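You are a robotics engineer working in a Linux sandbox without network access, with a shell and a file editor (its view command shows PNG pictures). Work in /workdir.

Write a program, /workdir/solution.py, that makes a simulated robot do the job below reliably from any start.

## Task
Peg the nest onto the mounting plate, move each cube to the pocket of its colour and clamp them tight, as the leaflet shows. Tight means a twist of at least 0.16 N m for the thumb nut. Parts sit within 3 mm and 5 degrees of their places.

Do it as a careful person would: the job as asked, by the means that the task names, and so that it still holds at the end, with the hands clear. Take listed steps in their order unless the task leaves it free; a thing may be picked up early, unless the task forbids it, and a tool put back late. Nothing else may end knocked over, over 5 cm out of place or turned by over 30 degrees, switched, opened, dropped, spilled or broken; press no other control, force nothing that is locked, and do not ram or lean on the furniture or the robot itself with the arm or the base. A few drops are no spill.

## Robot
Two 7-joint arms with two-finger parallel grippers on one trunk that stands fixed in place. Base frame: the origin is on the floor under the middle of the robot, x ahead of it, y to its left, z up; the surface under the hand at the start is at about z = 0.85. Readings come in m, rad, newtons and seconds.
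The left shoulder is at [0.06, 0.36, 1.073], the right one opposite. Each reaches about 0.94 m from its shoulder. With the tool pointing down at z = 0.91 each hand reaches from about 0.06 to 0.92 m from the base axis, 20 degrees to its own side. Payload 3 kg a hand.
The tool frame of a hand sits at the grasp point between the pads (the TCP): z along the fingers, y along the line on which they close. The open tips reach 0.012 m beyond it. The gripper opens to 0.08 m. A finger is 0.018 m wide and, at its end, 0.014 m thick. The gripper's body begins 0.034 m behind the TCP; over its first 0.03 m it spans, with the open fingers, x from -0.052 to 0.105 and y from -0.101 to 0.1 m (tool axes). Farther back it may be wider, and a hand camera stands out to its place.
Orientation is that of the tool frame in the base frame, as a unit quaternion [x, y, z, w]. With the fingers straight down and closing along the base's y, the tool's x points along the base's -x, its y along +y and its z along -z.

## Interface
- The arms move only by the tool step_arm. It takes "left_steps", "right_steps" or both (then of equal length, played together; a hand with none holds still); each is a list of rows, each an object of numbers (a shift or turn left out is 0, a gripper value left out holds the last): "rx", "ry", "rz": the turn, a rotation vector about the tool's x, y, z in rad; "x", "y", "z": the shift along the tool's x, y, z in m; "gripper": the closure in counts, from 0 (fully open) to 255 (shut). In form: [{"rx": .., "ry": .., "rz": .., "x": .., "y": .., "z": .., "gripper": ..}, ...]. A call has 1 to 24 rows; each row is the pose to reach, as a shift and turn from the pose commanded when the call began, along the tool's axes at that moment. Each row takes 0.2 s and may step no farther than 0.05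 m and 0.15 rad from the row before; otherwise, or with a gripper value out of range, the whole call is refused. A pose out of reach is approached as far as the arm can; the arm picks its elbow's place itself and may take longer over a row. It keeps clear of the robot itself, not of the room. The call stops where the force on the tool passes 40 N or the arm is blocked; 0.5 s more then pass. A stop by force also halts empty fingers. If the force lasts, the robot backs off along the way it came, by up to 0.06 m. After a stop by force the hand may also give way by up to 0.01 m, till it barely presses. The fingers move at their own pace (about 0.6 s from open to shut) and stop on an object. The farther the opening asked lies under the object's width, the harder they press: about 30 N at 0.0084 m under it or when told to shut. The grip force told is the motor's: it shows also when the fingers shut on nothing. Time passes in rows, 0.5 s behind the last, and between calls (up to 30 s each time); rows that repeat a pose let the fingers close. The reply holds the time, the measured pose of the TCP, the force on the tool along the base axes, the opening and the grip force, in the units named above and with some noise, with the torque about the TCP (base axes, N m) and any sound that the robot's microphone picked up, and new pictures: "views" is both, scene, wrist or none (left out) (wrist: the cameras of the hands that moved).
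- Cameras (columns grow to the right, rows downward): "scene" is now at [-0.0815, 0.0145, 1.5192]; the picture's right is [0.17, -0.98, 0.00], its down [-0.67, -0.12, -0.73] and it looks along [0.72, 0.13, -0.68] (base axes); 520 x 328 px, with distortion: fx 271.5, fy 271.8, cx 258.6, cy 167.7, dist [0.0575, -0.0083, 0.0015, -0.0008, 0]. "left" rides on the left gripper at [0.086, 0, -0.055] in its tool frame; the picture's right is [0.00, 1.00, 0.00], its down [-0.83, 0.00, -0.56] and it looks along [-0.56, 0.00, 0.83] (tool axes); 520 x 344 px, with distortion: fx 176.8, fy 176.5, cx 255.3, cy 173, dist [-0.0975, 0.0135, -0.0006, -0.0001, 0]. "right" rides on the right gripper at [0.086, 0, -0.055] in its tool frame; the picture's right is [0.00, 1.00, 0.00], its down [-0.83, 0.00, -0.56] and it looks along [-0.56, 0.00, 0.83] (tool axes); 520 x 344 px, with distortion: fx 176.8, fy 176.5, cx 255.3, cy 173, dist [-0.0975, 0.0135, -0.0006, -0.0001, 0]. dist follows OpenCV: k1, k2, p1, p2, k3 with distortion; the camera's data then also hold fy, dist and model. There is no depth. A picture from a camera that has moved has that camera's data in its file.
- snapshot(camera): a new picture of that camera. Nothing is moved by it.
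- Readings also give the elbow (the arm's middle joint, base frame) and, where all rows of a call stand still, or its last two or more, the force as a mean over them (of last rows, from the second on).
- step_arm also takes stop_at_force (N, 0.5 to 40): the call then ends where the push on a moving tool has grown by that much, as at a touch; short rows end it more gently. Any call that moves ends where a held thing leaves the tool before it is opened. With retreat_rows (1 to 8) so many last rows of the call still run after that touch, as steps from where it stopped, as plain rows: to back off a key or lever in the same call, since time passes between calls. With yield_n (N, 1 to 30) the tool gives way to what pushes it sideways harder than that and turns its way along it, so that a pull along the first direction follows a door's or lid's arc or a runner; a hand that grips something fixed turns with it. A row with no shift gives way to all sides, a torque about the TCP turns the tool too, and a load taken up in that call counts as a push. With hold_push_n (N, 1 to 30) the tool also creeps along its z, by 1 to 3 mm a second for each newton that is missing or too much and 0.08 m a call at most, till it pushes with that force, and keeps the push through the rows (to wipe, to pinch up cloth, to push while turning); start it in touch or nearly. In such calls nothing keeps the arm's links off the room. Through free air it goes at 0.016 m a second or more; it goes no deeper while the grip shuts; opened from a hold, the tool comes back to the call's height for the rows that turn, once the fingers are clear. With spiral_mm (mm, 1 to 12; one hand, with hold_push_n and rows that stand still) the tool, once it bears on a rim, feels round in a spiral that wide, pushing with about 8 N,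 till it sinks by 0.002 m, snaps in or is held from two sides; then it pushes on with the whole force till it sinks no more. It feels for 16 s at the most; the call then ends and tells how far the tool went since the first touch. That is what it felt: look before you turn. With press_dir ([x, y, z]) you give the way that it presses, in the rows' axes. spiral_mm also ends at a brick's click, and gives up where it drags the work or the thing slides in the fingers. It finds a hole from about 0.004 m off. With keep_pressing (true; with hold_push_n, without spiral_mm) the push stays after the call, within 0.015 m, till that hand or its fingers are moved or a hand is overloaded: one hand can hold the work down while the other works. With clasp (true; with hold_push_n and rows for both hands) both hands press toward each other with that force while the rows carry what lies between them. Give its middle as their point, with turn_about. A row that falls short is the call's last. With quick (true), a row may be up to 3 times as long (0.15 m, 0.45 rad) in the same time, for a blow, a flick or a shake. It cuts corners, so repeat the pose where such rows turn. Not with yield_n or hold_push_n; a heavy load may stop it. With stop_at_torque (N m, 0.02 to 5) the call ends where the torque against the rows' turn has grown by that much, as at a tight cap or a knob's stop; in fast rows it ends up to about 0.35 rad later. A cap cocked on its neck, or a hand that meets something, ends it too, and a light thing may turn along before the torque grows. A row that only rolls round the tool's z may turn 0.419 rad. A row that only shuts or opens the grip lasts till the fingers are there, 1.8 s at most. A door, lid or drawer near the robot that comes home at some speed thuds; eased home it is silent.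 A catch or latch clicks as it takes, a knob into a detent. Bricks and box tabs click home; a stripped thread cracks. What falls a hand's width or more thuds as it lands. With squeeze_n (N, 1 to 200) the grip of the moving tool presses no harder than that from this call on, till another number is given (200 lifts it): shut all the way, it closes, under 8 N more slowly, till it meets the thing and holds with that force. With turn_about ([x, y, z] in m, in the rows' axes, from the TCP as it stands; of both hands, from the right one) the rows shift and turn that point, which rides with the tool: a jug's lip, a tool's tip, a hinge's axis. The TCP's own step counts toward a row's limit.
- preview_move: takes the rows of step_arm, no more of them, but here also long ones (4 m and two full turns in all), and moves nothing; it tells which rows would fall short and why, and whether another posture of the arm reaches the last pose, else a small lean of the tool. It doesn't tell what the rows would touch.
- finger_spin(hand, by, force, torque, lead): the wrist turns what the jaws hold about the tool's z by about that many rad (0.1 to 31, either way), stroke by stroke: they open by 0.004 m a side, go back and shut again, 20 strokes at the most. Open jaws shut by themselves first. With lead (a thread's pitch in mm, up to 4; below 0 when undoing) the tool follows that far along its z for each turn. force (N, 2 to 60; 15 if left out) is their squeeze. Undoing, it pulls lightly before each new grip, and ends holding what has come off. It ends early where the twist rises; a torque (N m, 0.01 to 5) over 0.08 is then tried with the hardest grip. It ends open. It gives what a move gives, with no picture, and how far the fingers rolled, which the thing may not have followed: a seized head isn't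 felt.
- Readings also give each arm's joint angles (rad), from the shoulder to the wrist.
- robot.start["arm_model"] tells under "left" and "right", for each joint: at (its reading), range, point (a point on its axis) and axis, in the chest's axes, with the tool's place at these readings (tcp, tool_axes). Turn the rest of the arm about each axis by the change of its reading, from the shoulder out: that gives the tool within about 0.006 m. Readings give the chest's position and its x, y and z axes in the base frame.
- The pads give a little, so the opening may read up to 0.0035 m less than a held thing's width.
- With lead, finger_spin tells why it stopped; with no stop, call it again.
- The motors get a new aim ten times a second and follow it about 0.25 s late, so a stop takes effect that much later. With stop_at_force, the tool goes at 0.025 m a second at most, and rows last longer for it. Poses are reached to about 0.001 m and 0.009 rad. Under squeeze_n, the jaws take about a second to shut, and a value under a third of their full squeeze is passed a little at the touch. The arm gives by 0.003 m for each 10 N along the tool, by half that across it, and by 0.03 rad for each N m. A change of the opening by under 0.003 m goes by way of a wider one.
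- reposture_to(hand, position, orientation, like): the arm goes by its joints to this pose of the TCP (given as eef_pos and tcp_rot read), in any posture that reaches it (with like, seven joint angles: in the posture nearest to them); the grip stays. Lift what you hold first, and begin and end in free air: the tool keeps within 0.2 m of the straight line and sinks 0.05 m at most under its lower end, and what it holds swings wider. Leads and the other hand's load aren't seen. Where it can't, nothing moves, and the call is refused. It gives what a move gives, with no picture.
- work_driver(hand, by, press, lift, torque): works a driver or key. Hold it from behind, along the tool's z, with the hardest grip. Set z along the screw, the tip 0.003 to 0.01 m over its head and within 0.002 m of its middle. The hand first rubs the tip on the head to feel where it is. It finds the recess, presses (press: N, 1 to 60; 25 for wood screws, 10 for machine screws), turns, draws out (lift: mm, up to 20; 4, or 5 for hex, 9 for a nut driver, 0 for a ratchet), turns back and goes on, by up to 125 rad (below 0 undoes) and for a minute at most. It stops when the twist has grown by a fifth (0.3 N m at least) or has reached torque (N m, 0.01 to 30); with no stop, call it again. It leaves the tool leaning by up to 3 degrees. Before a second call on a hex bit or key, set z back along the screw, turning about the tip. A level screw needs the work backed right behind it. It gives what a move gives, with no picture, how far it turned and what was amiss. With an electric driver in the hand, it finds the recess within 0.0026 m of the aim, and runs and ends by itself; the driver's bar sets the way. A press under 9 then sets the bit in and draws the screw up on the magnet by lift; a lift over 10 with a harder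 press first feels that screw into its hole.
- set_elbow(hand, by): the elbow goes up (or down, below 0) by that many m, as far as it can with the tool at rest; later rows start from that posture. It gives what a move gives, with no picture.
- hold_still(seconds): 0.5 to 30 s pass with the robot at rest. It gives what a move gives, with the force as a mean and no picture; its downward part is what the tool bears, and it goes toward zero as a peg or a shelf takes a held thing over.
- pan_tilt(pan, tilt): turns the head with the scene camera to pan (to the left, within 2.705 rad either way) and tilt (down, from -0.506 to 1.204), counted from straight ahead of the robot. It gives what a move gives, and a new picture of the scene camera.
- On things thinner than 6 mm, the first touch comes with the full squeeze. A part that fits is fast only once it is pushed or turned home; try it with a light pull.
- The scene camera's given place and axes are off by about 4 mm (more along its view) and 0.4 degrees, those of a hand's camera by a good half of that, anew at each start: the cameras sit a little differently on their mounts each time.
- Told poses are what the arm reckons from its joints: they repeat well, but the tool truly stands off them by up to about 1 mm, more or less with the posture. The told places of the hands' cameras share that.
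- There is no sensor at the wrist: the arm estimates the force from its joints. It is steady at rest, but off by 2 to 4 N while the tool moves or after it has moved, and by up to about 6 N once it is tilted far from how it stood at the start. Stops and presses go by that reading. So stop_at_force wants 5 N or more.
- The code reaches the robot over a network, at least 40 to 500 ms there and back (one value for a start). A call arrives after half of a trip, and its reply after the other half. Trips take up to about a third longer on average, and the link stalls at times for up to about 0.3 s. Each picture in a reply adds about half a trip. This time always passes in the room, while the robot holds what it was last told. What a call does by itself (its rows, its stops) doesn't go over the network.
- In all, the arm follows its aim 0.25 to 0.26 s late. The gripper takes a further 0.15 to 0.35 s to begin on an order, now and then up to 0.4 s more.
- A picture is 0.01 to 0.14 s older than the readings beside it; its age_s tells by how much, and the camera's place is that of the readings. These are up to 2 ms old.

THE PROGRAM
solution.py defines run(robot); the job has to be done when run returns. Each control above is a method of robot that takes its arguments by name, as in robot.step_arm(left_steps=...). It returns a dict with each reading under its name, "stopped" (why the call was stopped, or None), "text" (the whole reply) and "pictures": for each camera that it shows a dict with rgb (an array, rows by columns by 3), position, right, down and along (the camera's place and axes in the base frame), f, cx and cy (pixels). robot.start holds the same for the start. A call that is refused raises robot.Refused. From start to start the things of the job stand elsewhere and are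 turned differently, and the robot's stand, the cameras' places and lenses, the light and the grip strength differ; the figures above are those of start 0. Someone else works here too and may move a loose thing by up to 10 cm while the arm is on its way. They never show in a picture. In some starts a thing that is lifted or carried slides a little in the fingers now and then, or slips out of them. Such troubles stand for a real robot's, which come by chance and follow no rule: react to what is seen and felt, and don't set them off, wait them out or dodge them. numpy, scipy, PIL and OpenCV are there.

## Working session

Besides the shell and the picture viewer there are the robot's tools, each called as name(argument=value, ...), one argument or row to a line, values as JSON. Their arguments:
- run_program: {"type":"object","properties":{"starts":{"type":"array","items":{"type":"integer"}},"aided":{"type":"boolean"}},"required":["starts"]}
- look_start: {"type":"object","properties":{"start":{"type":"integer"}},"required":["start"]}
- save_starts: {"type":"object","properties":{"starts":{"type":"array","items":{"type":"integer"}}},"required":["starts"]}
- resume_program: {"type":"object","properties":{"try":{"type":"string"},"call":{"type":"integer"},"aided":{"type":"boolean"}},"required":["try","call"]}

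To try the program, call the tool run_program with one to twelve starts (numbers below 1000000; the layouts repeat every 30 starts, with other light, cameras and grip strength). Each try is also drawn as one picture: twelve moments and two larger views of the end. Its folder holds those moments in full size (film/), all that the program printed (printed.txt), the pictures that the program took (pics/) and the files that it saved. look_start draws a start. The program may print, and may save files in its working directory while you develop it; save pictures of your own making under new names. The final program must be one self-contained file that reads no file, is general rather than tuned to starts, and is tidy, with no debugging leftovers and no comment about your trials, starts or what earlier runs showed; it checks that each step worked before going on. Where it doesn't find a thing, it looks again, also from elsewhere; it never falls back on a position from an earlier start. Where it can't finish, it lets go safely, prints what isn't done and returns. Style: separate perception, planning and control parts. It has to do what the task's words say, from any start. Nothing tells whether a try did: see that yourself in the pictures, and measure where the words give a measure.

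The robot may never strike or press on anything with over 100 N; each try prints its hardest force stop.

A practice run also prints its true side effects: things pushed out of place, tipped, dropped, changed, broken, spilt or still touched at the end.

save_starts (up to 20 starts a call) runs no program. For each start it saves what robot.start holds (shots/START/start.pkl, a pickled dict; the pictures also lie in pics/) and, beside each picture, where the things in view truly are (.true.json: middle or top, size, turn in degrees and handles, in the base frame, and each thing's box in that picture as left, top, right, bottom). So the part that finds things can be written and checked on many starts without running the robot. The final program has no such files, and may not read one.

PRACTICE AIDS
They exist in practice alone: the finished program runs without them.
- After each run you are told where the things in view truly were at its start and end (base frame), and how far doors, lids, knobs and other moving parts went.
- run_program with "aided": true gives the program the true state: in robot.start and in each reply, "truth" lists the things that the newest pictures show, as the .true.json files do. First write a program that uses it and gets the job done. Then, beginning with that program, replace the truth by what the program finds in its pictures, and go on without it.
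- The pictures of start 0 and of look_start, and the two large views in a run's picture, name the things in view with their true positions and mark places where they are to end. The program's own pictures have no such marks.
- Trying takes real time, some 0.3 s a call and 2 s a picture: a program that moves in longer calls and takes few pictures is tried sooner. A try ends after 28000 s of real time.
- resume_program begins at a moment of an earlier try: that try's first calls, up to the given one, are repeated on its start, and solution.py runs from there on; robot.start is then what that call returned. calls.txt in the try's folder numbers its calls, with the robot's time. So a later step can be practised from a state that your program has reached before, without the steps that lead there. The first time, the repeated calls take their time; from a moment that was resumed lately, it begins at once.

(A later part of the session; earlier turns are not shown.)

```bash
cd /workdir; ls runs/011_start18 runs/011_start18/pics | head -100; cut -c1-220 runs/011_start18/log.txt | head -220
```

```text
runs/011_start18:
002.pkl
004.pkl
006.pkl
009.pkl
011.pkl
013.pkl
015.pkl
017.pkl
019.pkl
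022.pkl
024.pkl
026.pkl
028.pkl
030.pkl
032.pkl
037.pkl
047.pkl
052.pkl
058.pkl
064.pkl
070.pkl
075.pkl
081.pkl
086.pkl
093.pkl
098.pkl
105.pkl
calls.txt
film
film.png
log.txt
pics
printed.txt
solution.py

runs/011_start18/pics:
000_left.json
000_left.png
000_right.json
000_right.png
000_scene.json
000_scene.png
002_left.json
002_left.png
005_right.json
005_right.png
007_left.json
007_left.png
011_right.json
011_right.png
014_right.json
014_right.png
016_right.json
016_right.png
019_right.json
019_right.png
021_right.json
021_right.png
024_right.json
024_right.png
029_left.json
029_left.png
031_left.json
031_left.png
034_left.json
034_left.png
036_left.json
036_left.png
039_left.json
039_left.png
042_left.json
042_left.png
048_left.json
048_left.png
062_right.json
062_right.png
069_right.json
069_right.png
076_right.json
076_right.png
084_right.json
084_right.png
091_right.json
091_right.png
097_right.json
097_right.png
105_right.json
105_right.png
111_right.json
111_right.png
119_left.json
119_left.png
125_left.json
125_left.png
133_left.json
133_left.png
#1 step_arm {'left_steps': "12 rows, last {'x': 0.1551, 'y': 0.1903, 'z': 0.0321, 'ry': 0.002}"}
      t3.1 [0.4498 0.4798 1.1498] F [0.3, 0.7, -1.0] T [0.0, 0.13, 0.01] gap 0.0799 0.0  
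         off [-0.2 -0.2 -0.2] [ 0.11 -0.11  0.  ]
#2 snapshot {'camera': 'left'}
#3 step_arm {'right_steps': "12 rows, last {'x': 0.1733, 'y': -0.1851, 'z': -0.0434, 'ry': -0.002, 'rz': 0.002}"}
      t6.5 [ 0.4493 -0.48    1.1497] F [0.6, 1.1, -0.9] T [-0.29, 0.03, 0.09] gap 0.0799 0.1  
         off [-0.7  0.  -0.3] [ 0.    0.11 -0.  ]
#4 snapshot {'camera': 'right'}
#5 step_arm {'left_steps': "16 rows, last {'x': -0.17, 'y': -0.33}"}
      t10.7 [0.6194 0.1497 1.1499] F [-0.2, 0.1, -0.9] T [0.12, 0.21, 0.0] gap 0.0799 0.1  
         off [-0.6 -0.3 -0.1] [-0.   -0.11 -0.  ]
#6 snapshot {'camera': 'left'}
#7 step_arm {'left_steps': "16 rows, last {'x': 0.17, 'y': 0.33}"}
      t14.9 [0.4495 0.4798 1.1499] F [-0.3, 0.5, -0.3] T [0.03, -0.03, -0.11] gap 0.0799 0.1  
         off [-0.5 -0.2 -0.1] [ 0.11 -0.11  0.  ]
#8 step_arm {'right_steps': "13 rows, last {'x': -0.17, 'y': 0.21}"}
      t18.1 [ 0.6196 -0.2702  1.1502] F [2.1, 2.6, -1.4] T [-0.37, 0.4, 0.06] gap 0.0799 0.0  
         off [-0.4 -0.2  0.2] [0.   0.11 0.11]
#9 snapshot {'camera': 'right'}
   fit mounting plate (0.6146 0.0016 0.8659 y-0.2 t0.4) d [-0.4  0.6  0.9] q 0.98/0.95 n106  
#10 step_arm {'right_steps': "15 rows, last {'x': 0.0221, 'y': 0.2836, 'z': 0.1817, 'rz': 0.6222}"}
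      t22.8 [0.5981 0.0134 0.9684] F [2.3, 2.0, -1.5] T [-0.11, 0.32, -0.08] gap 0.0799 0.0  
         off [ 0.2 -0.2  0.1] [-0.07  0.14 -0.1 ]
#11 snapshot {'camera': 'right'}
   fit mounting plate (0.6150 -0.0009 0.8631 y-0.4 t0.2) d [ 1.4 -1.6 -1.9] q 0.92/1.00 n133  
#12 step_arm {'right_steps': "12 rows, last {'x': -0.0131, 'y': -0.0191, 'rz': -1.2}"}
      t26.4 [ 0.5974 -0.0102  0.9681] F [0.7, 1.2, -1.0] T [-0.2, 0.27, 0.04] gap 0.0799 0.1  
         off [ 0.  -0.6 -0.2] [-0.22 -0.07 -0.33]
#13 snapshot {'camera': 'right'}
   fit mounting plate (0.6143 -0.0005 0.8636 y-0.3 t0.4) d [ 2.7  2.9 -1.4] q 0.92/1.00 n134  
#14 step_arm {'right_steps': "6 rows, last {'x': -0.0312, 'z': -0.0015, 'ry': 0.3}"}
      t28.6 [0.6236 0.0074 0.9699] F [1.1, 3.3, 0.4] T [-0.45, 0.16, 0.25] gap 0.0799 0.0  
         off [0.1 0.  0.1] [ 0.03 -0.04 -0.34]
#15 snapshot {'camera': 'right'}
   fit mounting plate (0.6138 -0.0005 0.8642 y-0.3 t0.5) d [-1.8  0.9 -0.8] q 0.86/1.00 n133  
#16 step_arm {'right_steps': "13 rows, last {'x': 0.0203, 'y': -0.0173, 'z': 0.0078, 'rx': 0.15, 'ry': -0.2745, 'rz': -0.9922}"}
      t32.3 [ 0.6142 -0.019   0.9687] F [1.0, 2.3, 0.1] T [-0.29, 0.24, 0.06] gap 0.0799 0.1  
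         off [-0.5 -0.1  0.4] [-0.08  0.08  0.  ]
#17 snapshot {'camera': 'right'}
   fit mounting plate (0.6139 -0.0014 0.8649 y-0.3 t0.1) d [ 0.3 -0.  -0.1] q 0.95/0.90 n134  
#18 step_arm {'right_steps': "13 rows, last {'x': -0.015, 'y': -0.0198, 'rz': -1.3}"}
      t36.0 [ 0.6348 -0.0042  0.9684] F [0.2, 0.3, -1.7] T [-0.19, 0.05, -0.01] gap 0.0799 0.1  
         off [ 0.4 -0.4  0.1] [ 0.11 -0.02 -0.17]
#19 snapshot {'camera': 'right'}
   fit mounting plate (0.6141 -0.0023 0.8650 y-0.5 t0.1) d [0.5 1.1 0. ] q 0.89/0.98 n134  
   calib 5 [ 0.0004 -0.0004  0.0005 -0.0022 -0.0059 -0.0009] (0.6142 -0.0014 0.8644 y-0.4 t0.0)
#20 step_arm {'right_steps': "24 rows, last {'x': -0.0538, 'y': 0.5078, 'z': -0.1817, 'rz': 2.8778}"}
      t41.8 [ 0.4495 -0.48    1.1504] F [1.7, 2.3, -0.2] T [-0.36, 0.19, -0.09] gap 0.0799 0.1  
         off [-0.5  0.   0.4] [ 0.11 -0.   -0.11]
#21 step_arm {'left_steps': "22 rows, last {'x': -0.1475, 'y': -0.4933, 'z': 0.1832, 'rz': -0.6222}"}
      t46.9 [ 0.5972 -0.0133  0.9671] F [-1.1, 0.5, 0.0] T [0.04, -0.1, -0.01] gap 0.0799 0.1  
         off [-0.3  0.   0.3] [-0.07  0.22  0.1 ]
#22 snapshot {'camera': 'left'}
   fit mounting plate (0.6147 0.0011 0.8569 y-0.3 t0.4) d [ 3.5  3.5 -8.1] q 0.94/1.00 n132  
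#23 step_arm {'left_steps': "12 rows, last {'x': -0.0131, 'y': 0.0191, 'rz': 1.2}"}
      t50.3 [0.5964 0.0095 0.9671] F [0.4, 0.2, -1.0] T [0.07, 0.09, -0.05] gap 0.0799 0.1  
         off [-0.6 -0.3  0.3] [ 0.22 -0.07  0.22]
#24 snapshot {'camera': 'left'}
   fit mounting plate (0.6162 -0.0016 0.8560 y-0.5 t0.4) d [ 5.  -3.2 -9. ] q 0.93/1.00 n128  
#25 step_arm {'left_steps': "6 rows, last {'x': -0.0312, 'z': -0.0015, 'ry': 0.3}"}
      t52.6 [ 0.6228 -0.0073  0.9682] F [-0.7, 1.4, 0.8] T [0.05, 0.09, -0.07] gap 0.0799 0.1  
         off [-0.3 -0.1 -0.1] [ 0.21  0.16 -0.07]
#26 snapshot {'camera': 'left'}
   fit mounting plate (0.6140 -0.0000 0.8561 y-0.3 t0.3) d [ 2.8 -1.6 -8.9] q 0.93/1.00 n128  
#27 step_arm {'left_steps': "13 rows, last {'x': 0.0203, 'y': 0.0173, 'z': 0.0078, 'rx': -0.15, 'ry': -0.2745, 'rz': 0.9922}"}
      t56.4 [0.6136 0.0191 0.9672] F [-1.0, -0.6, -0.5] T [0.12, -0.09, 0.0] gap 0.0799 0.1  
         off [-0.8 -0.1  0.4] [-0.24 -0.08 -0.09]
#28 snapshot {'camera': 'left'}
   fit mounting plate (0.6148 -0.0031 0.8569 y-0.5 t0.2) d [ 1.6 -4.7 -8.1] q 0.98/1.00 n132  
#29 step_arm {'left_steps': "13 rows, last {'x': -0.015, 'y': 0.0198, 'rz': 1.3}"}
      t60.0 [0.6333 0.0038 0.9667] F [-1.0, -0.2, 0.6] T [0.28, 0.09, 0.02] gap 0.0799 0.0  
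         off [-0.8 -0.2 -0.1] [ 0.02 -0.11 -0.18]
#30 snapshot {'camera': 'left'}
   fit mounting plate (0.6118 -0.0025 0.8568 y-0.3 t0.4) d [-5.4 -2.1 -8.2] q 0.96/1.00 n132  
   calib 5 [-0.0007  0.0014 -0.0072 -0.0071 -0.0015 -0.0015] (0.6137 -0.0010 0.8648 y-0.3 t0.0)
   fit tray (0.6589 0.3083 0.8544 y-0.5 t0.5) d [-2.1 -4.7  4.4] q 0.58/0.35 n617  err [-1.2 -1.7  4.4] dyaw -0.5 truetilt 0
   fit nest (0.5982 0.1744 0.8602 y-49.8 t0.8) d [-0.   0.1 -0.8] q 0.84/1.00 n200  err [-0.4  0.9 -3.3] dyaw 0.2 truetilt 1
   fit cross clamp (0.6743 0.3640 0.8563 y42.4 t1.3) d [-0.3 -0.   4.3] q 0.81/0.93 n207  err [-0.8 -1.2  2.3] dyaw 0.4 truetilt 0
   fit thumb nut (0.5284 0.3511 0.8480 y-0.0 t6.2) d [ 1.4  0.1 -2. ] q 0.70/1.00 n75  err [ 0.8  1.7 -2. ] dyaw 1.0 truetilt 0
   fit blue cube (0.7447 -0.3903 0.8469 y65.6 t0.0) d [ 2.  -2.2 -3.1] q 0.87/1.00 n84  err [-1.3 -1.3 -3.1] dyaw -0.4 truetilt 0
   fit blue cube (0.7448 -0.3904 0.8467 y65.4 t0.0) d [ 2.1 -2.3 -3.3] q 0.87/0.00 n84  err [-1.2 -1.4 -3.3] dyaw -0.6 truetilt 0
   fit blue cube (0.7242 -0.1444 0.8482 y72.1 t0.0) d [ 2.   0.2 -1.8] q 0.72/1.00 n108  err [ 0.2  0.6 -1.8] dyaw -0.9 truetilt 0
   fit red cube (0.5199 -0.3138 0.8470 y87.9 t0.2) d [-0.8 -2.1 -3. ] q 0.94/1.00 n84  err [-1.   0.3 -3. ] dyaw -0.1 truetilt 0
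   fit white cube (0.5990 -0.3864 0.8490 y55.1 t0.1) d [ 0.2 -0.1 -1. ] q 0.75/1.00 n108  err [-1.1 -0.4 -1. ] dyaw 0.1 truetilt 0
#31 step_arm {'left_steps': "12 rows, last {'x': 0.0114, 'y': -0.1751, 'z': -0.0304, 'rx': -0.0004, 'ry': -0.0151, 'rz': -1.2227} g96"}
      t72.8 [0.599  0.1759 0.9972] F [-0.5, 0.3, 0.5] T [0.11, 0.02, -0.01] gap 0.05 0.1  
         off [-0.4 -0.1  0.1] [-0.15  0.02 -0.11]
#32 snapshot {'camera': 'left'}
   fit nest (0.5975 0.1728 0.8633 y-50.1 t0.9) d [-0.7 -1.6  3.2] q 0.91/0.94 n226  err [-1.  -0.8 -0.2] dyaw -0.1 truetilt 1
#33 step_arm {'left_steps': "2 rows, last {'x': -0.0019, 'y': -0.0001, 'z': 0.0188, 'rx': 0.0043, 'ry': 0.0014, 'rz': 0.0052}"}
      t74.2 [0.5986 0.1742 0.9784] F [-0.5, -0.9, 0.9] T [0.22, -0.01, 0.02] gap 0.05 0.1  
         off [-0.4  0.3  0.1] [-0.24  0.1  -0.3 ]
#34 step_arm {'left_steps': "14 rows, last {'z': 0.05}", 'stop_at_force': 8.0}
      t77.7 [0.5984 0.1729 0.9285] F [-0.4, 1.2, -0.3] T [-0.11, -0.01, -0.06] gap 0.05 0.0  
         off [ 0.1 -0.5  0.2] [-0.24  0.1  -0.3 ]
#35 step_arm {'left_steps': "1 rows, last {'gripper': 255} g255"}
      t79.2 [0.5984 0.1729 0.9286] F [-0.9, 0.8, -0.4] T [-0.1, -0.13, -0.07] gap 0.0119 26.0  
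         off [ 0.1 -0.5  0.3] [-0.25 -0.06 -0.3 ]
#36 step_arm {'left_steps': "12 rows, last {'x': -0.1731, 'y': 0.0308, 'z': -0.0483, 'rx': -0.0189, 'ry': 0.0013, 'rz': -0.8635}"}
      t82.3 [ 0.6134 -0.0015  0.9781] F [-2.1, -0.1, -2.9] T [0.02, -0.05, -0.07] gap 0.0119 25.6  
         off [-0.7 -0.2  0.1] [-0.32 -0.22 -0.36]
#37 snapshot {'camera': 'left'}
   fit nest (0.6128 -0.0008 0.9135 y-1.3 t0.3) d [-0.4  0.8  0.7] q 0.92/1.00 n260 inhand err [-0.4  0.3  1. ] dyaw -0.3 truetilt 0
#38 step_arm {'left_steps': "7 rows, last {'x': -0.0006, 'z': 0.0367, 'rx': 0.0039, 'ry': -0.0018, 'rz': -0.0107}"}
      t84.9 [ 0.6141 -0.0021  0.9414] F [-2.2, -0.2, -1.4] T [0.12, -0.01, 0.12] gap 0.0119 25.6  
         off [-0.6 -0.3  0. ] [-0.19 -0.26  0.01]
#39 step_arm {'left_steps': "11 rows, last {'x': 0.0001, 'z': 0.015}", 'stop_at_force': 8.0}
      t87.8 [ 0.6148 -0.0022  0.9293] F [-3.0, 1.0, 4.5] T [0.33, 0.18, 0.05] gap 0.0119 26.2  
         off [ 0.1 -0.4  2.9] [ 0.11 -0.13 -0.09]
#40 step_arm {'left_steps': '10 rows, last {}', 'hold_push_n': 20}
      t90.5 [ 0.6152 -0.0026  0.9291] F [-3.9, 1.0, 17.0] T [0.03, -0.13, 0.02] gap 0.0119 25.8  
#41 step_arm {'left_steps': "3 rows, last {'z': -0.002}", 'stop_at_force': 6}
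      t91.8 [ 0.6152 -0.0026  0.9291] F [-3.5, 1.0, 15.3] T [0.27, 0.1, 0.02] gap 0.0119 26.1  
         off [ 0.  0. -2.] [-0.  0. -0.]
#42 step_arm {'left_steps': '10 rows, last {}', 'hold_push_n': 20}
      t94.5 [ 0.6152 -0.0026  0.9291] F [-4.4, 1.8, 18.3] T [0.18, -0.01, 0.02] gap 0.0119 26.2  
#43 step_arm {'left_steps': '3 rows, last {} g198'}
      t97.0 [ 0.6151 -0.0026  0.9291] F [-2.3, -0.7, -0.6] T [0.18, -0.09, 0.03] gap 0.018 0.0  
         off [-0.1  0.   0. ] [0. 0. 0.]
#44 step_arm {'left_steps': "3 rows, last {'x': -0.0009, 'z': -0.06}"}
      t98.3 [ 0.6147 -0.0022  0.9786] F [-0.8, 0.9, -1.7] T [0.03, 0.05, -0.01] gap 0.018 0.0  
         off [0. 0. 0.] [0. 0. 0.]
#45 step_arm {'left_steps': "22 rows, last {'x': 0.4572, 'y': 0.2234, 'z': -0.1735, 'rx': -0.0021, 'ry': 0.0041, 'rz': -0.7877}"}
      t103.6 [0.4498 0.4805 1.1488] F [0.2, 0.0, -0.9] T [0.02, 0.29, 0.05] gap 0.018 0.0  
         off [-0.2  0.5 -1.2] [0.11 0.23 0.23]
#46 step_arm {'right_steps': "19 rows, last {'x': -0.2741, 'y': 0.3356, 'z': 0.1848, 'ry': -0.0007, 'rz': -1.2581} g0"}
      t108.1 [ 0.7239 -0.1447  0.9653] F [1.0, 2.3, 0.3] T [-0.34, 0.04, 0.17] gap 0.0799 0.0  
         off [-0.2 -0.3  0.1] [-0.05 -0.13 -0.22]
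#47 snapshot {'camera': 'right'}
   fit blue cube (0.7241 -0.1444 0.8488 y71.7 t0.4) d [-0.1 -0.   0.6] q 0.96/1.00 n140  err [ 0.1  0.7 -1.2] dyaw -1.3 truetilt 0
#48 step_arm {'right_steps': "2 rows, last {'x': -0.0006, 'y': 0.0001, 'z': 0.0214, 'rx': 0.0003, 'ry': 0.0069, 'rz': 0.0066}"}
      t109.6 [ 0.7242 -0.1441  0.9437] F [1.1, 2.0, -1.3] T [-0.3, 0.07, -0.12] gap 0.0799 0.0  
         off [-0.  -0.3 -0.1] [-0.21 -0.07  0.07]
#49 step_arm {'right_steps': "13 rows, last {'z': 0.05}", 'stop_at_force': 8.0}
      t112.8 [ 0.724  -0.1446  0.8941] F [1.9, 1.4, -0.3] T [-0.22, 0.28, 0.22] gap 0.0799 0.0  
         off [-0.1 -0.5  0.3] [-0.21 -0.07  0.07]
#50 step_arm {'right_steps': "1 rows, last {'gripper': 255} g255"}
      t114.8 [ 0.724  -0.1447  0.894 ] F [2.2, 0.7, -0.3] T [-0.14, 0.32, 0.19] gap 0.0496 26.3  
         off [-0.1 -0.6  0.2] [-0.21 -0.07  0.07]
#51 step_arm {'right_steps': "19 rows, last {'x': -0.1449, 'y': 0.1267, 'z': -0.0712, 'rx': 0.003, 'ry': -0.0037, 'rz': -0.3144}"}
      t119.4 [0.6497 0.0331 0.9639] F [0.1, 2.4, -0.1] T [-0.41, -0.16, 0.14] gap 0.0496 26.4  
         off [ 0.3 -0.5 -0.1] [ 0.1   0.05 -0.37]
#52 snapshot {'camera': 'right'}
   fit blue cube (0.6491 0.0335 0.9197 y89.5 t0.6) d [-0.6 -0.2  1. ] q 0.78/1.00 n180 inhand err [-0.8  0.3 -0.3] dyaw -0.5 truetilt 0
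   fit nest (0.6135 -0.0016 0.8644 y-0.5 t0.1) d [-0.2 -0.6 -0. ] q 0.85/0.95 n304  err [-1.5  0.3 -0.1] dyaw -0.5 truetilt 0
#53 step_arm {'right_steps': "7 rows, last {'x': 0.0001, 'y': -0.0001, 'z': 0.0373, 'rx': 0.0056, 'ry': 0.0051, 'rz': 0.007}"}
      t121.9 [0.6494 0.0326 0.9268] F [1.3, 2.1, 0.4] T [-0.37, 0.23, 0.12] gap 0.0496 25.7  
         off [-0.3 -0.8  0.1] [-0.18 -0.03  0.03]
#54 step_arm {'right_steps': "11 rows, last {'x': -0.0001, 'y': 0.0001, 'z': 0.016}", 'stop_at_force': 8.0}
      t124.9 [0.6502 0.0336 0.915 ] F [-0.7, 1.1, 6.4] T [-0.44, 0.35, 0.13] gap 0.0496 26.5  
         off [0.5 0.2 4.3] [-0.01  0.13  0.03]
#55 step_arm {'right_steps': '3 rows, last {} g77'}
      t127.0 [0.6502 0.0336 0.9151] F [1.8, 2.4, -0.6] T [-0.29, 0.17, 0.09] gap 0.0558 0.1  
         off [0.5 0.2 4.4] [-0.01  0.13  0.03]
#56 step_arm {'right_steps': "3 rows, last {'x': 0.0005, 'y': -0.0005, 'z': -0.06}"}
      t128.2 [0.6498 0.033  0.9707] F [0.8, 0.8, -0.1] T [-0.22, 0.15, 0.17] gap 0.0558 0.0  
         off [ 0.1 -0.4  0. ] [-0.01  0.13  0.03]
#57 step_arm {'right_steps': "22 rows, last {'x': 0.4224, 'y': -0.0999, 'z': 0.0111, 'rx': -0.009, 'ry': -0.0058, 'rz': 0.4137} g0"}
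      t133.4 [ 0.7435 -0.3906  0.9646] F [1.0, 2.1, -0.1] T [-0.27, 0.14, 0.04] gap 0.0796 0.1  
         off [-1.1 -0.4  0.7] [ 0.01 -0.14 -0.11]
#58 snapshot {'camera': 'right'}
   fit blue cube (0.7459 -0.3882 0.8482 y65.8 t0.5) d [1.2 2.1 1.3] q 0.99/1.00 n140  err [-0.2  0.6 -1.8] dyaw -0.2 truetilt 0
#59 step_arm {'right_steps': "2 rows, last {'x': -0.0015, 'y': -0.0003, 'z': 0.0207, 'rx': -0.001, 'ry': -0.0099, 'rz': -0.0038}"}
      t134.8 [ 0.745  -0.3894  0.9431] F [1.1, 1.5, 0.3] T [-0.31, 0.16, 0.09] gap 0.0796 0.1  
         off [-0.6 -0.4 -0.1] [-0.12  0.04 -0.32]
#60 step_arm {'right_steps': "14 rows, last {'z': 0.05}", 'stop_at_force': 8.0}
      t138.4 [ 0.7455 -0.3891  0.8938] F [1.9, 2.3, -0.9] T [-0.26, 0.29, -0.13] gap 0.0796 0.1  
         off [-0.2 -0.5  0.6] [-0.12  0.04 -0.32]
#61 step_arm {'right_steps': "1 rows, last {'gripper': 255} g255"}
      t140.4 [ 0.7454 -0.389   0.8933] F [0.3, 2.2, -0.7] T [-0.17, 0.17, 0.0] gap 0.0496 25.9  
         off [-0.3 -0.4  0.1] [-0.12  0.04  0.09]
#62 step_arm {'right_steps': "24 rows, last {'x': -0.3179, 'y': 0.3259, 'z': -0.0881, 'rx': -0.0009, 'ry': 0.0114, 'rz': -0.4173}"}
      t146.0 [0.5784 0.0339 0.9845] F [1.0, 2.2, 0.1] T [-0.28, 0.17, 0.1] gap 0.0496 26.0  
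#63 step_arm {'right_steps': "4 rows, last {'z': 0.0204}"}
      t147.4 [0.5782 0.0337 0.9639] F [1.2, 0.7, -0.6] T [-0.12, 0.24, 0.13] gap 0.0496 26.4  
         off [-0.1 -0.4 -0. ] [ 0.12  0.01 -0.15]
#64 snapshot {'camera': 'right'}
   fit blue cube (0.5781 0.0344 0.9202 y89.0 t0.6) d [-0.2  0.   1.5] q 0.84/1.00 n182 inhand err [ 0.1  0.1 -0.8] dyaw -1.0 truetilt 0
   fit nest (0.6145 -0.0019 0.8640 y-0.5 t0.0) d [ 0.8 -0.8 -0.4] q 0.84/1.00 n266  err [-0.5  0.1 -0.5] dyaw -0.5 truetilt 0
#65 step_arm {'right_steps': "7 rows, last {'x': 0.0004, 'y': -0.0011, 'z': 0.0382, 'ry': 0.0069, 'rz': -0.0066}"}
      t149.9 [0.5795 0.0332 0.926 ] F [1.8, 2.0, -0.4] T [-0.24, 0.22, 0.12] gap 0.0496 26.3  
         off [ 0.1 -0.4  0.3] [ 0.03  0.02 -0.04]
#66 step_arm {'right_steps': "11 rows, last {'x': -0.0001, 'z': 0.016}", 'stop_at_force': 8.0}
      t152.8 [0.5803 0.0333 0.9141] F [0.5, -1.2, 6.3] T [0.08, 0.03, 0.17] gap 0.0496 25.7  
         off [ 0.9 -0.3  4.4] [ 0.36 -0.15  0.04]
#67 step_arm {'right_steps': '3 rows, last {} g77'}
      t155.0 [0.5804 0.0333 0.9142] F [1.8, 1.4, -0.1] T [-0.27, 0.18, 0.1] gap 0.0558 0.0  
         off [ 1.  -0.3  4.5] [ 0.44 -0.06  0.04]
#68 step_arm {'right_steps': "3 rows, last {'x': 0.0005, 'z': -0.06}"}
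      t156.3 [0.5795 0.0327 0.97  ] F [1.1, 1.9, -1.8] T [-0.37, 0.02, -0.02] gap 0.0558 0.1  
         off [ 0.1 -0.9  0.3] [-0.05 -0.06 -0.04]
#69 step_arm {'right_steps': "17 rows, last {'x': 0.3469, 'y': 0.0601, 'z': 0.0089, 'rx': -0.0009, 'ry': -0.0061, 'rz': 0.0392} g0"}
      t160.6 [ 0.5196 -0.3137  0.9642] F [0.7, 2.6, 0.1] T [-0.29, 0.01, 0.01] gap 0.0796 0.0  
         off [-0.4 -0.3  0.2] [0.17 0.13 0.18]
#70 snapshot {'camera': 'right'}
   fit red cube (0.5209 -0.3131 0.8488 y87.1 t0.6) d [0.9 0.7 1.9] q 1.00/1.00 n140  err [-0.1  1.1 -1.2] dyaw -0.9 truetilt 0
#71 step_arm {'right_steps': "2 rows, last {'x': -0.0013, 'y': -0.001, 'z': 0.0201, 'rx': -0.0009, 'ry': 0.007, 'rz': 0.0129}"}
      t162.0 [ 0.5206 -0.3121  0.9441] F [2.4, 1.4, -1.6] T [-0.17, 0.27, 0.12] gap 0.0796 0.1  
         off [-0.4  0.1  0.3] [-0.08  0.08 -0.13]
#72 step_arm {'right_steps': "14 rows, last {'z': 0.05}", 'stop_at_force': 8.0}
      t165.5 [ 0.5209 -0.3127  0.8943] F [0.6, 2.4, 0.6] T [-0.26, 0.18, 0.24] gap 0.0796 0.1  
         off [-0.1 -0.   0.5] [-0.08  0.08 -0.13]
#73 step_arm {'right_steps': "1 rows, last {'gripper': 255} g255"}
      t167.3 [ 0.5204 -0.3126  0.8943] F [1.9, 3.1, -1.3] T [-0.34, 0.29, 0.27] gap 0.0496 26.1  
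         off [-0.6  0.1  0.5] [-0.09 -0.09 -0.13]
#74 step_arm {'right_steps': "23 rows, last {'x': -0.2812, 'y': -0.1134, 'z': -0.0733, 'rx': 0.003, 'ry': -0.0085, 'rz': -0.0416}"}
      t172.7 [ 0.648  -0.0372  0.9647] F [0.5, 1.4, -0.2] T [-0.19, 0.1, 0.08] gap 0.0496 26.2  
         off [-0.4 -0.5  0.5] [-0.08  0.09 -0.  ]
#75 snapshot {'camera': 'right'}
   fit red cube (0.6478 -0.0382 0.9202 y88.6 t0.3) d [-0.7 -1.   1. ] q 0.87/1.00 n178 inhand err [-0.3 -0.1  0.2] dyaw -1.4 truetilt 0
   fit nest (0.6149 -0.0003 0.8646 y-0.5 t0.0) d [1.2 0.8 0.2] q 1.00/1.00 n81  err [-0.   1.7  0.1] dyaw -0.5 truetilt 0
#76 step_arm {'right_steps': "7 rows, last {'x': -0.0016, 'y': -0.002, 'z': 0.0372, 'rx': -0.0033, 'ry': -0.0033, 'rz': -0.0164}"}
      t175.2 [ 0.6507 -0.0357  0.927 ] F [1.0, 2.2, -0.8] T [-0.32, 0.2, 0.14] gap 0.0496 25.8  
         off [ 0.3 -0.5 -0.1] [ 0.14 -0.02  0.03]
#77 step_arm {'right_steps': "11 rows, last {'z': 0.016}", 'stop_at_force': 8.0}
      t178.4 [ 0.6508 -0.036   0.9158] F [1.3, 1.1, 0.5] T [-0.09, 0.2, 0.08] gap 0.0496 26.5 STOP stopped in row 11 (right hand): the force on the tool changed by as much as was asked; the commanded pose now lies on the
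         off [0. 0. 0.] [0. 0. 0.]
#78 step_arm {'right_steps': '3 rows, last {} g77'}
      t180.1 [ 0.6508 -0.0361  0.9158] F [1.3, 0.4, -0.2] T [-0.08, 0.22, 0.08] gap 0.0558 0.1  
         off [ 0.  -0.1  0. ] [0.08 0.08 0.  ]
```

```bash
cd /workdir; cut -c1-240 runs/011_start18/log.txt | tail -n +221 | head -120; cat runs/011_start18/printed.txt; ls runs/011_start18/film
```

```text
#79 step_arm {'right_steps': "3 rows, last {'x': 0.0001, 'y': -0.0001, 'z': -0.06}"}
      t181.3 [ 0.6505 -0.036   0.9759] F [1.0, 2.2, -1.2] T [-0.31, 0.08, 0.06] gap 0.0558 0.1  
         off [-0.3  0.   0.1] [0.08 0.08 0.  ]
#80 step_arm {'right_steps': "17 rows, last {'x': 0.3499, 'y': 0.0551, 'z': 0.0103, 'rx': 0.0006, 'ry': -0.0017, 'rz': 0.6181} g0"}
      t185.6 [ 0.5979 -0.3861  0.9646] F [0.9, 1.3, 0.1] T [-0.17, -0.01, 0.14] gap 0.0796 0.0  
         off [-0.8  0.3 -1.4] [ 0.05  0.04 -0.15]
#81 snapshot {'camera': 'right'}
   fit white cube (0.6003 -0.3865 0.8490 y54.8 t0.5) d [ 1.3 -0.1  0. ] q 0.95/1.00 n147  err [ 0.1 -0.7 -1. ] dyaw -0.2 truetilt 0
#82 step_arm {'right_steps': "2 rows, last {'y': -0.0012, 'z': 0.022, 'rx': -0.0004, 'ry': -0.007, 'rz': 0.005}"}
      t187.0 [ 0.5985 -0.3868  0.9425] F [1.3, 0.9, -1.6] T [-0.25, 0.2, 0.01] gap 0.0796 0.0  
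         off [-1.2  0.3 -1.5] [0.12 0.2  0.14]
#83 step_arm {'right_steps': "14 rows, last {'z': 0.05}", 'stop_at_force': 8.0}
      t190.5 [ 0.5989 -0.3864  0.8927] F [0.6, 2.2, 1.1] T [-0.37, 0.22, 0.25] gap 0.0796 0.1  
         off [-1.1  0.4 -1.3] [0.12 0.2  0.14]
#84 step_arm {'right_steps': "1 rows, last {'gripper': 255} g255"}
      t192.5 [ 0.5989 -0.3864  0.8928] F [0.6, 2.6, 0.1] T [-0.36, 0.21, 0.24] gap 0.0496 25.8  
         off [-1.1  0.4 -1.2] [ 0.22  0.26 -0.37]
#85 step_arm {'right_steps': "24 rows, last {'x': -0.2733, 'y': 0.2207, 'z': -0.0666, 'rx': -0.0098, 'ry': 0.0089, 'rz': -0.6019}"}
      t198.1 [ 0.577  -0.036   0.9623] F [2.1, 2.0, -1.0] T [-0.21, 0.37, -0.01] gap 0.0496 25.7  
         off [ 0.1  0.7 -0.3] [ 0.21  0.39 -0.09]
#86 snapshot {'camera': 'right'}
   fit white cube (0.5765 -0.0360 0.9198 y88.7 t1.0) d [-1.3 -0.5  1.3] q 0.97/0.74 n184 inhand err [-0.3 -0.6 -0.2] dyaw -0.3 truetilt 1
   fit nest (0.6158 -0.0008 0.8645 y-0.4 t0.0) d [2.1 0.2 0. ] q 1.00/0.97 n32  err [ 0.8  0.2 -0. ] dyaw -0.4 truetilt 0
#87 step_arm {'right_steps': "7 rows, last {'y': -0.0036, 'z': 0.0376, 'rx': 0.0006, 'ry': -0.0191, 'rz': -0.0151}"}
      t200.5 [ 0.58   -0.0364  0.9247] F [1.3, 2.7, 0.2] T [-0.48, 0.31, -0.07] gap 0.0496 26.2  
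         off [-0.3  0.3 -0.2] [0.33 0.2  0.02]
#88 step_arm {'right_steps': "11 rows, last {'x': 0.0003, 'y': -0.0001, 'z': 0.016}", 'stop_at_force': 8.0}
      t203.5 [ 0.5799 -0.0366  0.9139] F [0.2, 2.1, 1.3] T [-0.35, -0.03, 0.09] gap 0.0496 26.7 STOP stopped in row 11 (right hand): the force on the tool changed by as much as was asked; the commanded pose now lies on the row's line, as fa
         off [0. 0. 0.] [0. 0. 0.]
#89 step_arm {'right_steps': '3 rows, last {} g77'}
      t205.2 [ 0.5799 -0.0366  0.9139] F [0.2, 2.2, 1.1] T [-0.34, -0.03, 0.15] gap 0.0558 0.0  
         off [0. 0. 0.] [0. 0. 0.]
#90 step_arm {'right_steps': "3 rows, last {'x': -0.0012, 'y': 0.0003, 'z': -0.06}"}
      t206.4 [ 0.5798 -0.0367  0.9733] F [2.3, 1.5, -1.1] T [-0.13, 0.15, 0.07] gap 0.0558 0.0  
         off [-0.1 -0.1 -0.6] [0. 0. 0.]
#91 step_arm {'right_steps': "21 rows, last {'x': 0.4398, 'y': 0.1309, 'z': -0.1841, 'rx': 0.02, 'ry': 0.0111, 'rz': 1.5707}"}
      t211.5 [ 0.4507 -0.4805  1.1486] F [0.8, 1.7, 0.2] T [-0.25, 0.1, 0.04] gap 0.0558 0.1  
         off [ 0.7 -0.5 -1.4] [ 0.23  0.   -0.  ]
#92 step_arm {'left_steps': "14 rows, last {'x': -0.2234, 'y': -0.118, 'z': 0.1977, 'rx': -0.0239, 'rz': 0.8303} g64"}
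      t215.0 [0.6726 0.3632 0.9505] F [-2.3, 0.4, -0.6] T [0.1, -0.14, -0.04] gap 0.0595 0.0  
         off [-0.8  1.2 -1.8] [-0.02  0.13  0.29]
#93 snapshot {'camera': 'left'}
   fit cross clamp (0.6738 0.3661 0.8546 y41.8 t0.7) d [-0.5  2.1 -1.7] q 0.72/1.00 n289  err [-1.3  1.1  0.6] dyaw -0.2 truetilt 0
#94 step_arm {'left_steps': "2 rows, last {'x': 0.0032, 'y': 0.0019, 'z': 0.0238, 'rx': 0.0117, 'ry': -0.0168, 'rz': 0.0107}"}
      t216.4 [0.6721 0.367  0.9272] F [-1.5, 1.0, -1.5] T [0.0, -0.15, 0.02] gap 0.0595 0.1  
         off [-0.8  0.9 -1.4] [0.18 0.08 0.4 ]
#95 step_arm {'left_steps': "14 rows, last {'z': 0.05}", 'stop_at_force': 8.0}
      t219.9 [0.6729 0.3675 0.8769] F [-1.2, -0.3, 1.9] T [0.25, -0.03, -0.08] gap 0.0595 0.1  
         off [-0.6  1.4 -1.7] [0.18 0.08 0.4 ]
#96 step_arm {'left_steps': "1 rows, last {'gripper': 255} g255"}
      t221.4 [0.6729 0.3675 0.877 ] F [-1.0, -0.8, 2.0] T [0.32, -0.01, -0.08] gap 0.0275 26.3  
         off [-0.6  1.4 -1.6] [0.18 0.08 0.4 ]
#97 step_arm {'left_steps': "18 rows, last {'x': -0.2334, 'y': -0.2876, 'z': -0.1427, 'rx': 0.0084, 'ry': 0.0109, 'rz': -0.0566}"}
      t225.8 [0.6139 0.0009 1.0181] F [-1.4, 1.2, -0.6] T [-0.07, -0.07, -0.15] gap 0.0275 25.8  
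         off [ 0.9  0.6 -2.1] [0.21 0.24 0.28]
#98 snapshot {'camera': 'left'}
   fit cross clamp (0.6153 -0.0009 0.9951 y45.7 t0.2) d [ 0.8 -0.6 -0.6] q 0.68/1.00 n326 inhand err [-0.7  0.   0.1] dyaw 0.7 truetilt 1
   fit nest (0.6137 -0.0010 0.8648 y-0.3 t0.0) d [0. 0. 0.] q 0.00/0.00 n0  err [-1.3 -0.   0.3] dyaw -0.3 truetilt 0
#99 step_arm {'left_steps': "6 rows, last {'x': 0.0008, 'y': -0.0001, 'z': 0.0354, 'rx': 0.002, 'ry': 0.0018, 'rz': 0.013}"}
      t228.1 [0.6132 0.0023 0.9827] F [0.1, 0.9, -2.3] T [0.02, 0.23, 0.08] gap 0.0275 26.0  
         off [ 0.9  1.4 -2.1] [ 0.28 -0.06  0.52]
#100 step_arm {'left_steps': "24 rows, last {'x': -0.0002, 'z': 0.0348}", 'stop_at_force': 8.0}
      t233.7 [0.6129 0.0015 0.9481] F [2.4, 0.7, -2.1] T [-0.1, 0.32, 0.1] gap 0.0275 25.5  
#101 step_arm {'left_steps': "7 rows, last {'x': -0.0001, 'z': 0.0102}", 'stop_at_force': 8.0}
      t235.9 [0.6134 0.0012 0.944 ] F [1.6, 1.4, -1.4] T [-0.13, 0.33, 0.01] gap 0.0275 25.9 STOP stopped in row 7 (left hand): the force on the tool changed by as much as was asked; the commanded pose now lies on the row's line, as far alo
         off [0. 0. 0.] [0. 0. 0.]
#102 step_arm {'left_steps': '3 rows, last {} g147'}
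      t237.3 [0.6131 0.0021 0.9438] F [2.6, 0.8, -2.3] T [0.0, 0.34, 0.0] gap 0.0343 0.0  
         off [-0.3  0.9 -0.2] [-0.03  0.51 -0.1 ]
#103 step_arm {'left_steps': "3 rows, last {'x': 0.0001, 'y': 0.0003, 'z': -0.06}"}
      t238.6 [0.6132 0.0015 1.0034] F [-1.3, 2.4, -0.4] T [-0.21, 0.04, -0.11] gap 0.0343 0.0  
         off [-0.2  0.3 -0.6] [-0.03  0.51 -0.1 ]
#104 step_arm {'left_steps': "16 rows, last {'x': 0.3188, 'y': 0.1829, 'z': 0.0673, 'rx': 0.0145, 'ry': -0.1095, 'rz': -0.402} g77"}
      t243.2 [0.5197 0.3578 0.9388] F [-1.1, 0.6, -1.3] T [-0.03, -0.06, 0.11] gap 0.0554 0.0  
         off [-1.1  0.6  0.3] [-0.08  0.35 -0.04]
#105 snapshot {'camera': 'left'}
   fit thumb nut (0.5304 0.3478 0.8430 y0.1 t4.0) d [ 2.  -3.3 -5. ] q 0.72/1.00 n118  err [ 3.2 -1.7 -7. ] dyaw 1.1 truetilt 0
#106 step_arm {'left_steps': "3 rows, last {'x': -0.0064, 'y': -0.0007, 'z': 0.0275, 'rx': 0.0209, 'ry': 0.056, 'rz': -0.0038}"}
      t244.8 [0.5271 0.3531 0.9121] F [-1.9, 0.4, -3.1] T [-0.02, -0.18, -0.02] gap 0.0554 0.1  
         off [-1.6  0.8  0.3] [ 0.21  0.71 -0.  ]
#107 step_arm {'left_steps': "13 rows, last {'z': 0.05}", 'stop_at_force': 8.0}
      t247.8 [0.528  0.3495 0.8651] F [-0.1, 0.4, 0.0] T [0.12, 0.15, -0.05] gap 0.0554 0.1 STOP stopped in row 11 (left hand): the force on the tool changed by as much as was asked; the commanded pose now lies on the row's line, as far alo
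         off [0. 0. 0.] [0. 0. 0.]
#108 step_arm {'left_steps': "3 rows, last {'x': -0.0009, 'y': 0.0004, 'z': -0.0688, 'rx': -0.0013, 'ry': -0.0128, 'rz': 0.0007}"}
      t249.0 [0.5276 0.3541 0.9336] F [-0.6, 0.1, -1.3] T [0.18, -0.07, -0.12] gap 0.0554 0.1  
         off [-0.6  0.4 -0.2] [ 0.21  0.12 -0.01]
PRINT the fingers met something beside the thumb nut
Traceback (most recent call last):
  File "solution.py", line 1253, in run
    try: _run(_Robot(robot))
         ~~~~^^^^^^^^^^^^^^^
  File "solution.py", line 1196, in run
    Job(robot).run()
    ~~~~~~~~~~~~~~^^
  File "solution.py", line 1189, in run
    hand, thing, tool = self.fetch([scene.nut], Seat(scene.nest, upright(z=STUD_Z - 0.002), 0.002))
                        ~~~~~~~~~~^^^^^^^^^^^^^^^^^^^^^^^^^^^^^^^^^^^^^^^^^^^^^^^^^^^^^^^^^^^^^^^^^
  File "solution.py", line 1158, in fetch
    plan, thing = min(plans, key=lambda item: item[0].cost)
                  ~~~^^^^^^^^^^^^^^^^^^^^^^^^^^^^^^^^^^^^^^
ValueError: min() iterable argument is empty

the fingers met something beside the thumb nut
1253, in run
    try: _run(_Robot(robot))
         ~~~~^^^^^^^^^^^^^^^
  File "solution.py", line 1196, in run
    Job(robot).run()
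    ~~~~~~~~~~~~~~^^
  File "solution.py", line 1189, in run
    hand, thing, tool = self.fetch([scene.nut], Seat(scene.nest, upright(z=STUD_Z - 0.002), 0.002))
                        ~~~~~~~~~~^^^^^^^^^^^^^^^^^^^^^^^^^^^^^^^^^^^^^^^^^^^^^^^^^^^^^^^^^^^^^^^^^
  File "solution.py", line 1158, in fetch
    plan, thing = min(plans, key=lambda item: item[0].cost)
                  ~~~^^^^^^^^^^^^^^^^^^^^^^^^^^^^^^^^^^^^^^
ValueError: min() iterable argument is empty

00_0s.png
01_23s.png
02_36s.png
03_53s.png
04_79s.png
05_90s.png
06_110s.png
07_127s.png
08_155s.png
09_186s.png
10_211s.png
11_249s.png
```

View /workdir/runs/014_start18/film.png

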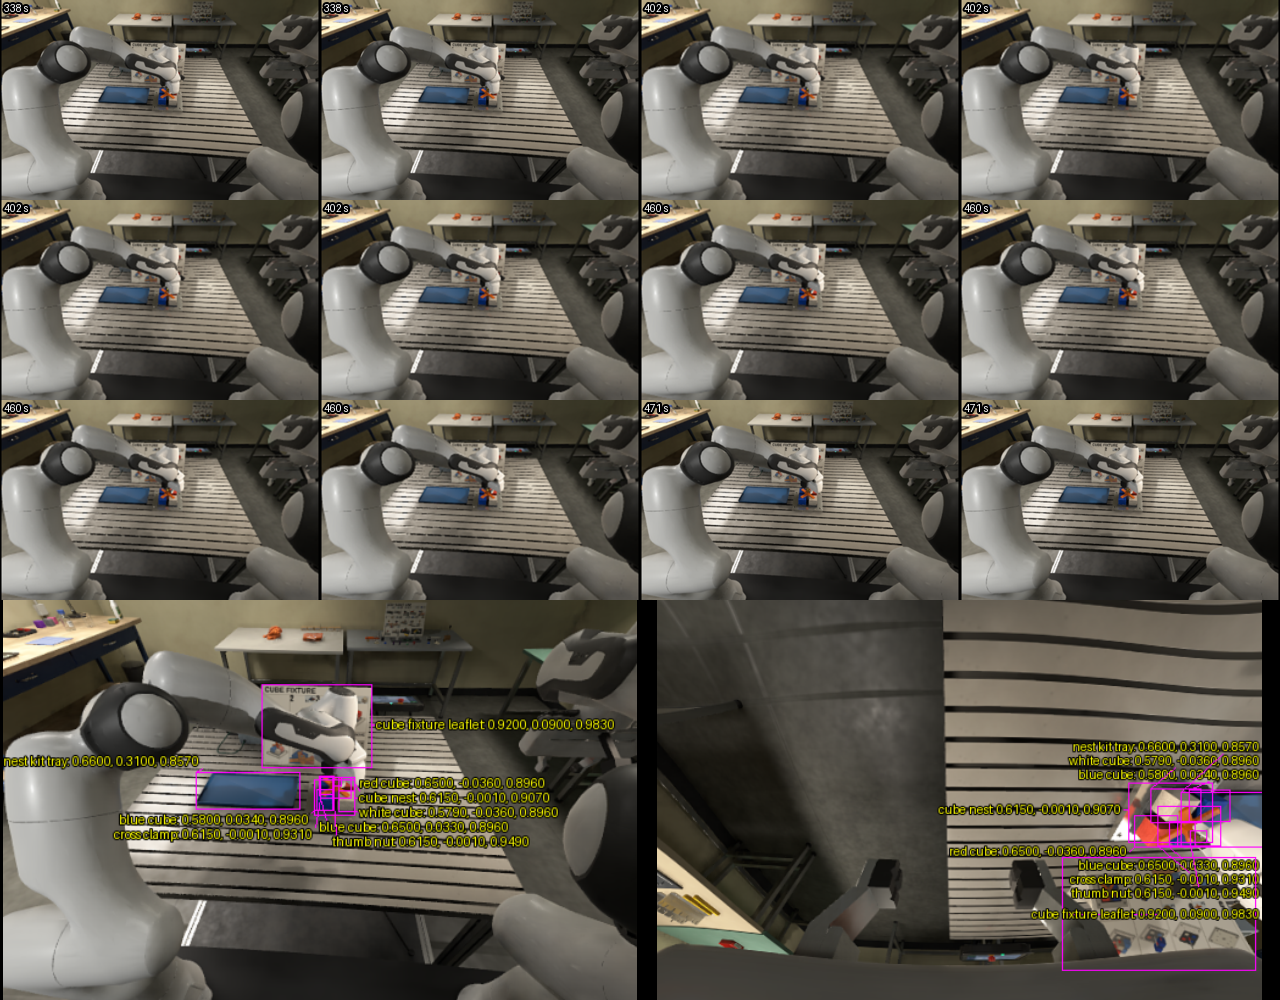

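```bash
cd /workdir; cut -c1-330 runs/014_start18/log.txt | head -80
```

```text
#1 finger_spin {'hand': 'left', 'by': 31, 'lead': 1.25, 'torque': 0.25}
      t459.7 [ 0.6146 -0.0019  0.9599] F [-0.4, -0.3, -0.5] T [0.25, 0.19, -0.26] gap 0.0411 0.2 fingers rolled: 8.57 | strokes: 5 | stopped: the twist at the wrist rose to the torque asked for
time_s: 459.7
left_eef_pos: [0.6146, -0.0019, 0.9599]
left_tcp_rot: [0.95, -0.312, 0.001, -0.004]
left_force: [-0.4, -0.3, -0.5]
left_mean force: [-0.49, -0.43, -0.67]
left_torque: [0.25, 0.19, -0.26]
left_finger_gap: 0.0411
left_grasp_force: 0.2
left_joint angles: [-0.054, 0.585, 0.749, 1.712, -0.466, 1.028, -2.916]
left_elbow: [0.2881, 0.3161, 1.303]
right_eef_pos: [0.451, -0.4803, 1.149]
right_tcp_rot: [0.0, 1.0, 0.002, 0.0]
right_force: [0.4, 2.4, 0.9]
right_mean force: [0.3, 2.71, 1.01]
right_torque: [-0.27, 0.09, 0.12]
right_finger_gap: 0.0558
right_grasp_force: 0.1
right_joint angles: [-0.866, -0.536, 0.473, 2.339, 0.246, 1.3, -0.52]
right_elbow: [0.0251, -0.261, 1.382]
chest position: [-0.0001, 0.0, 1.0731]
chest axes: [[1.0, 0.0, 0.0], [0.0, 1.0, 0.0], [0.0, 0.0, 1.0]]
head pan, tilt: [0.065, 0.766]
fingers rolled: 8.57
strokes: 5
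stopped: the twist at the wrist rose to the torque asked for
{'stopped': 'the twist at the wrist rose to the torque asked for', 'time_s': 459.7, 'chest position': [-0.0001, 0.0, 1.0731], 'chest axes': [[1.0, 0.0, 0.0], [0.0, 1.0, 0.0], [0.0, 0.0, 1.0]], 'head pan, tilt': [0.065, 0.766], 'fingers rolled': 8.57, 'strokes': 5}
#2 snapshot {'camera': 'left'}
#3 step_arm {'left_steps': "1 rows, last {'gripper': 255} g255"}
      t461.3 [ 0.6146 -0.0019  0.9599] F [-0.6, -0.3, -0.5] T [0.27, 0.18, -0.26] gap 0.0262 26.8 
         off [0. 0. 0.] [0. 0. 0.]
time_s: 461.3
left_eef_pos: [0.6146, -0.0019, 0.9599]
left_tcp_rot: [0.95, -0.312, 0.001, -0.004]
left_force: [-0.6, -0.3, -0.5]
left_mean force: [-0.62, -0.23, -0.51]
left_torque: [0.27, 0.18, -0.26]
left_finger_gap: 0.0262
left_grasp_force: 26.8
left_joint angles: [-0.054, 0.586, 0.749, 1.712, -0.466, 1.026, -2.915]
left_elbow: [0.2881, 0.3161, 1.303]
right_eef_pos: [0.451, -0.4803, 1.149]
right_tcp_rot: [0.0, 1.0, 0.002, 0.0]
right_force: [0.7, 2.5, 0.7]
right_mean force: [0.5, 2.36, 0.79]
right_torque: [-0.31, 0.11, 0.1]
right_finger_gap: 0.0558
right_grasp_force: 0.0
right_joint angles: [-0.866, -0.536, 0.473, 2.339, 0.246, 1.3, -0.52]
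right_elbow: [0.0251, -0.261, 1.382]
left joints allow a turn about the tool's z of: [0.873, -5.411]
chest position: [-0.0001, 0.0, 1.0731]
chest axes: [[1.0, 0.0, 0.0], [0.0, 1.0, 0.0], [0.0, 0.0, 1.0]]
head pan, tilt: [0.065, 0.766]
#4 step_arm {'left_steps': "19 rows, last {'rz': 0.19}", 'stop_at_torque': 0.2}
      t467.4 [ 0.6152 -0.002   0.96  ] F [-1.6, -0.4, -1.2] T [0.27, 0.02, 0.11] gap 0.0272 26.2 
         off [ 0.6 -0.1  0.1] [-0.09  0.11  0.58]
#5 step_arm {'left_steps': '4 rows, last {}'}
      t468.9 [ 0.6152 -0.002   0.96  ] F [-1.6, -0.6, -0.9] T [0.29, 0.02, 0.07] gap 0.0272 25.7 
         off [ 0.6 -0.1  0.1] [-0.09  0.11  0.58]
#6 snapshot {'camera': 'left'}
#7 step_arm {'left_steps': '3 rows, last {} g128'}
      t470.6 [ 0.6152 -0.002   0.9599] F [-0.9, -0.5, -0.8] T [0.24, 0.09, -0.11] gap 0.0401 0.1 
         off [ 0.6 -0.1  0. ] [-0.08  0.11  0.07]
#8 snapshot {'camera': 'left'}
```

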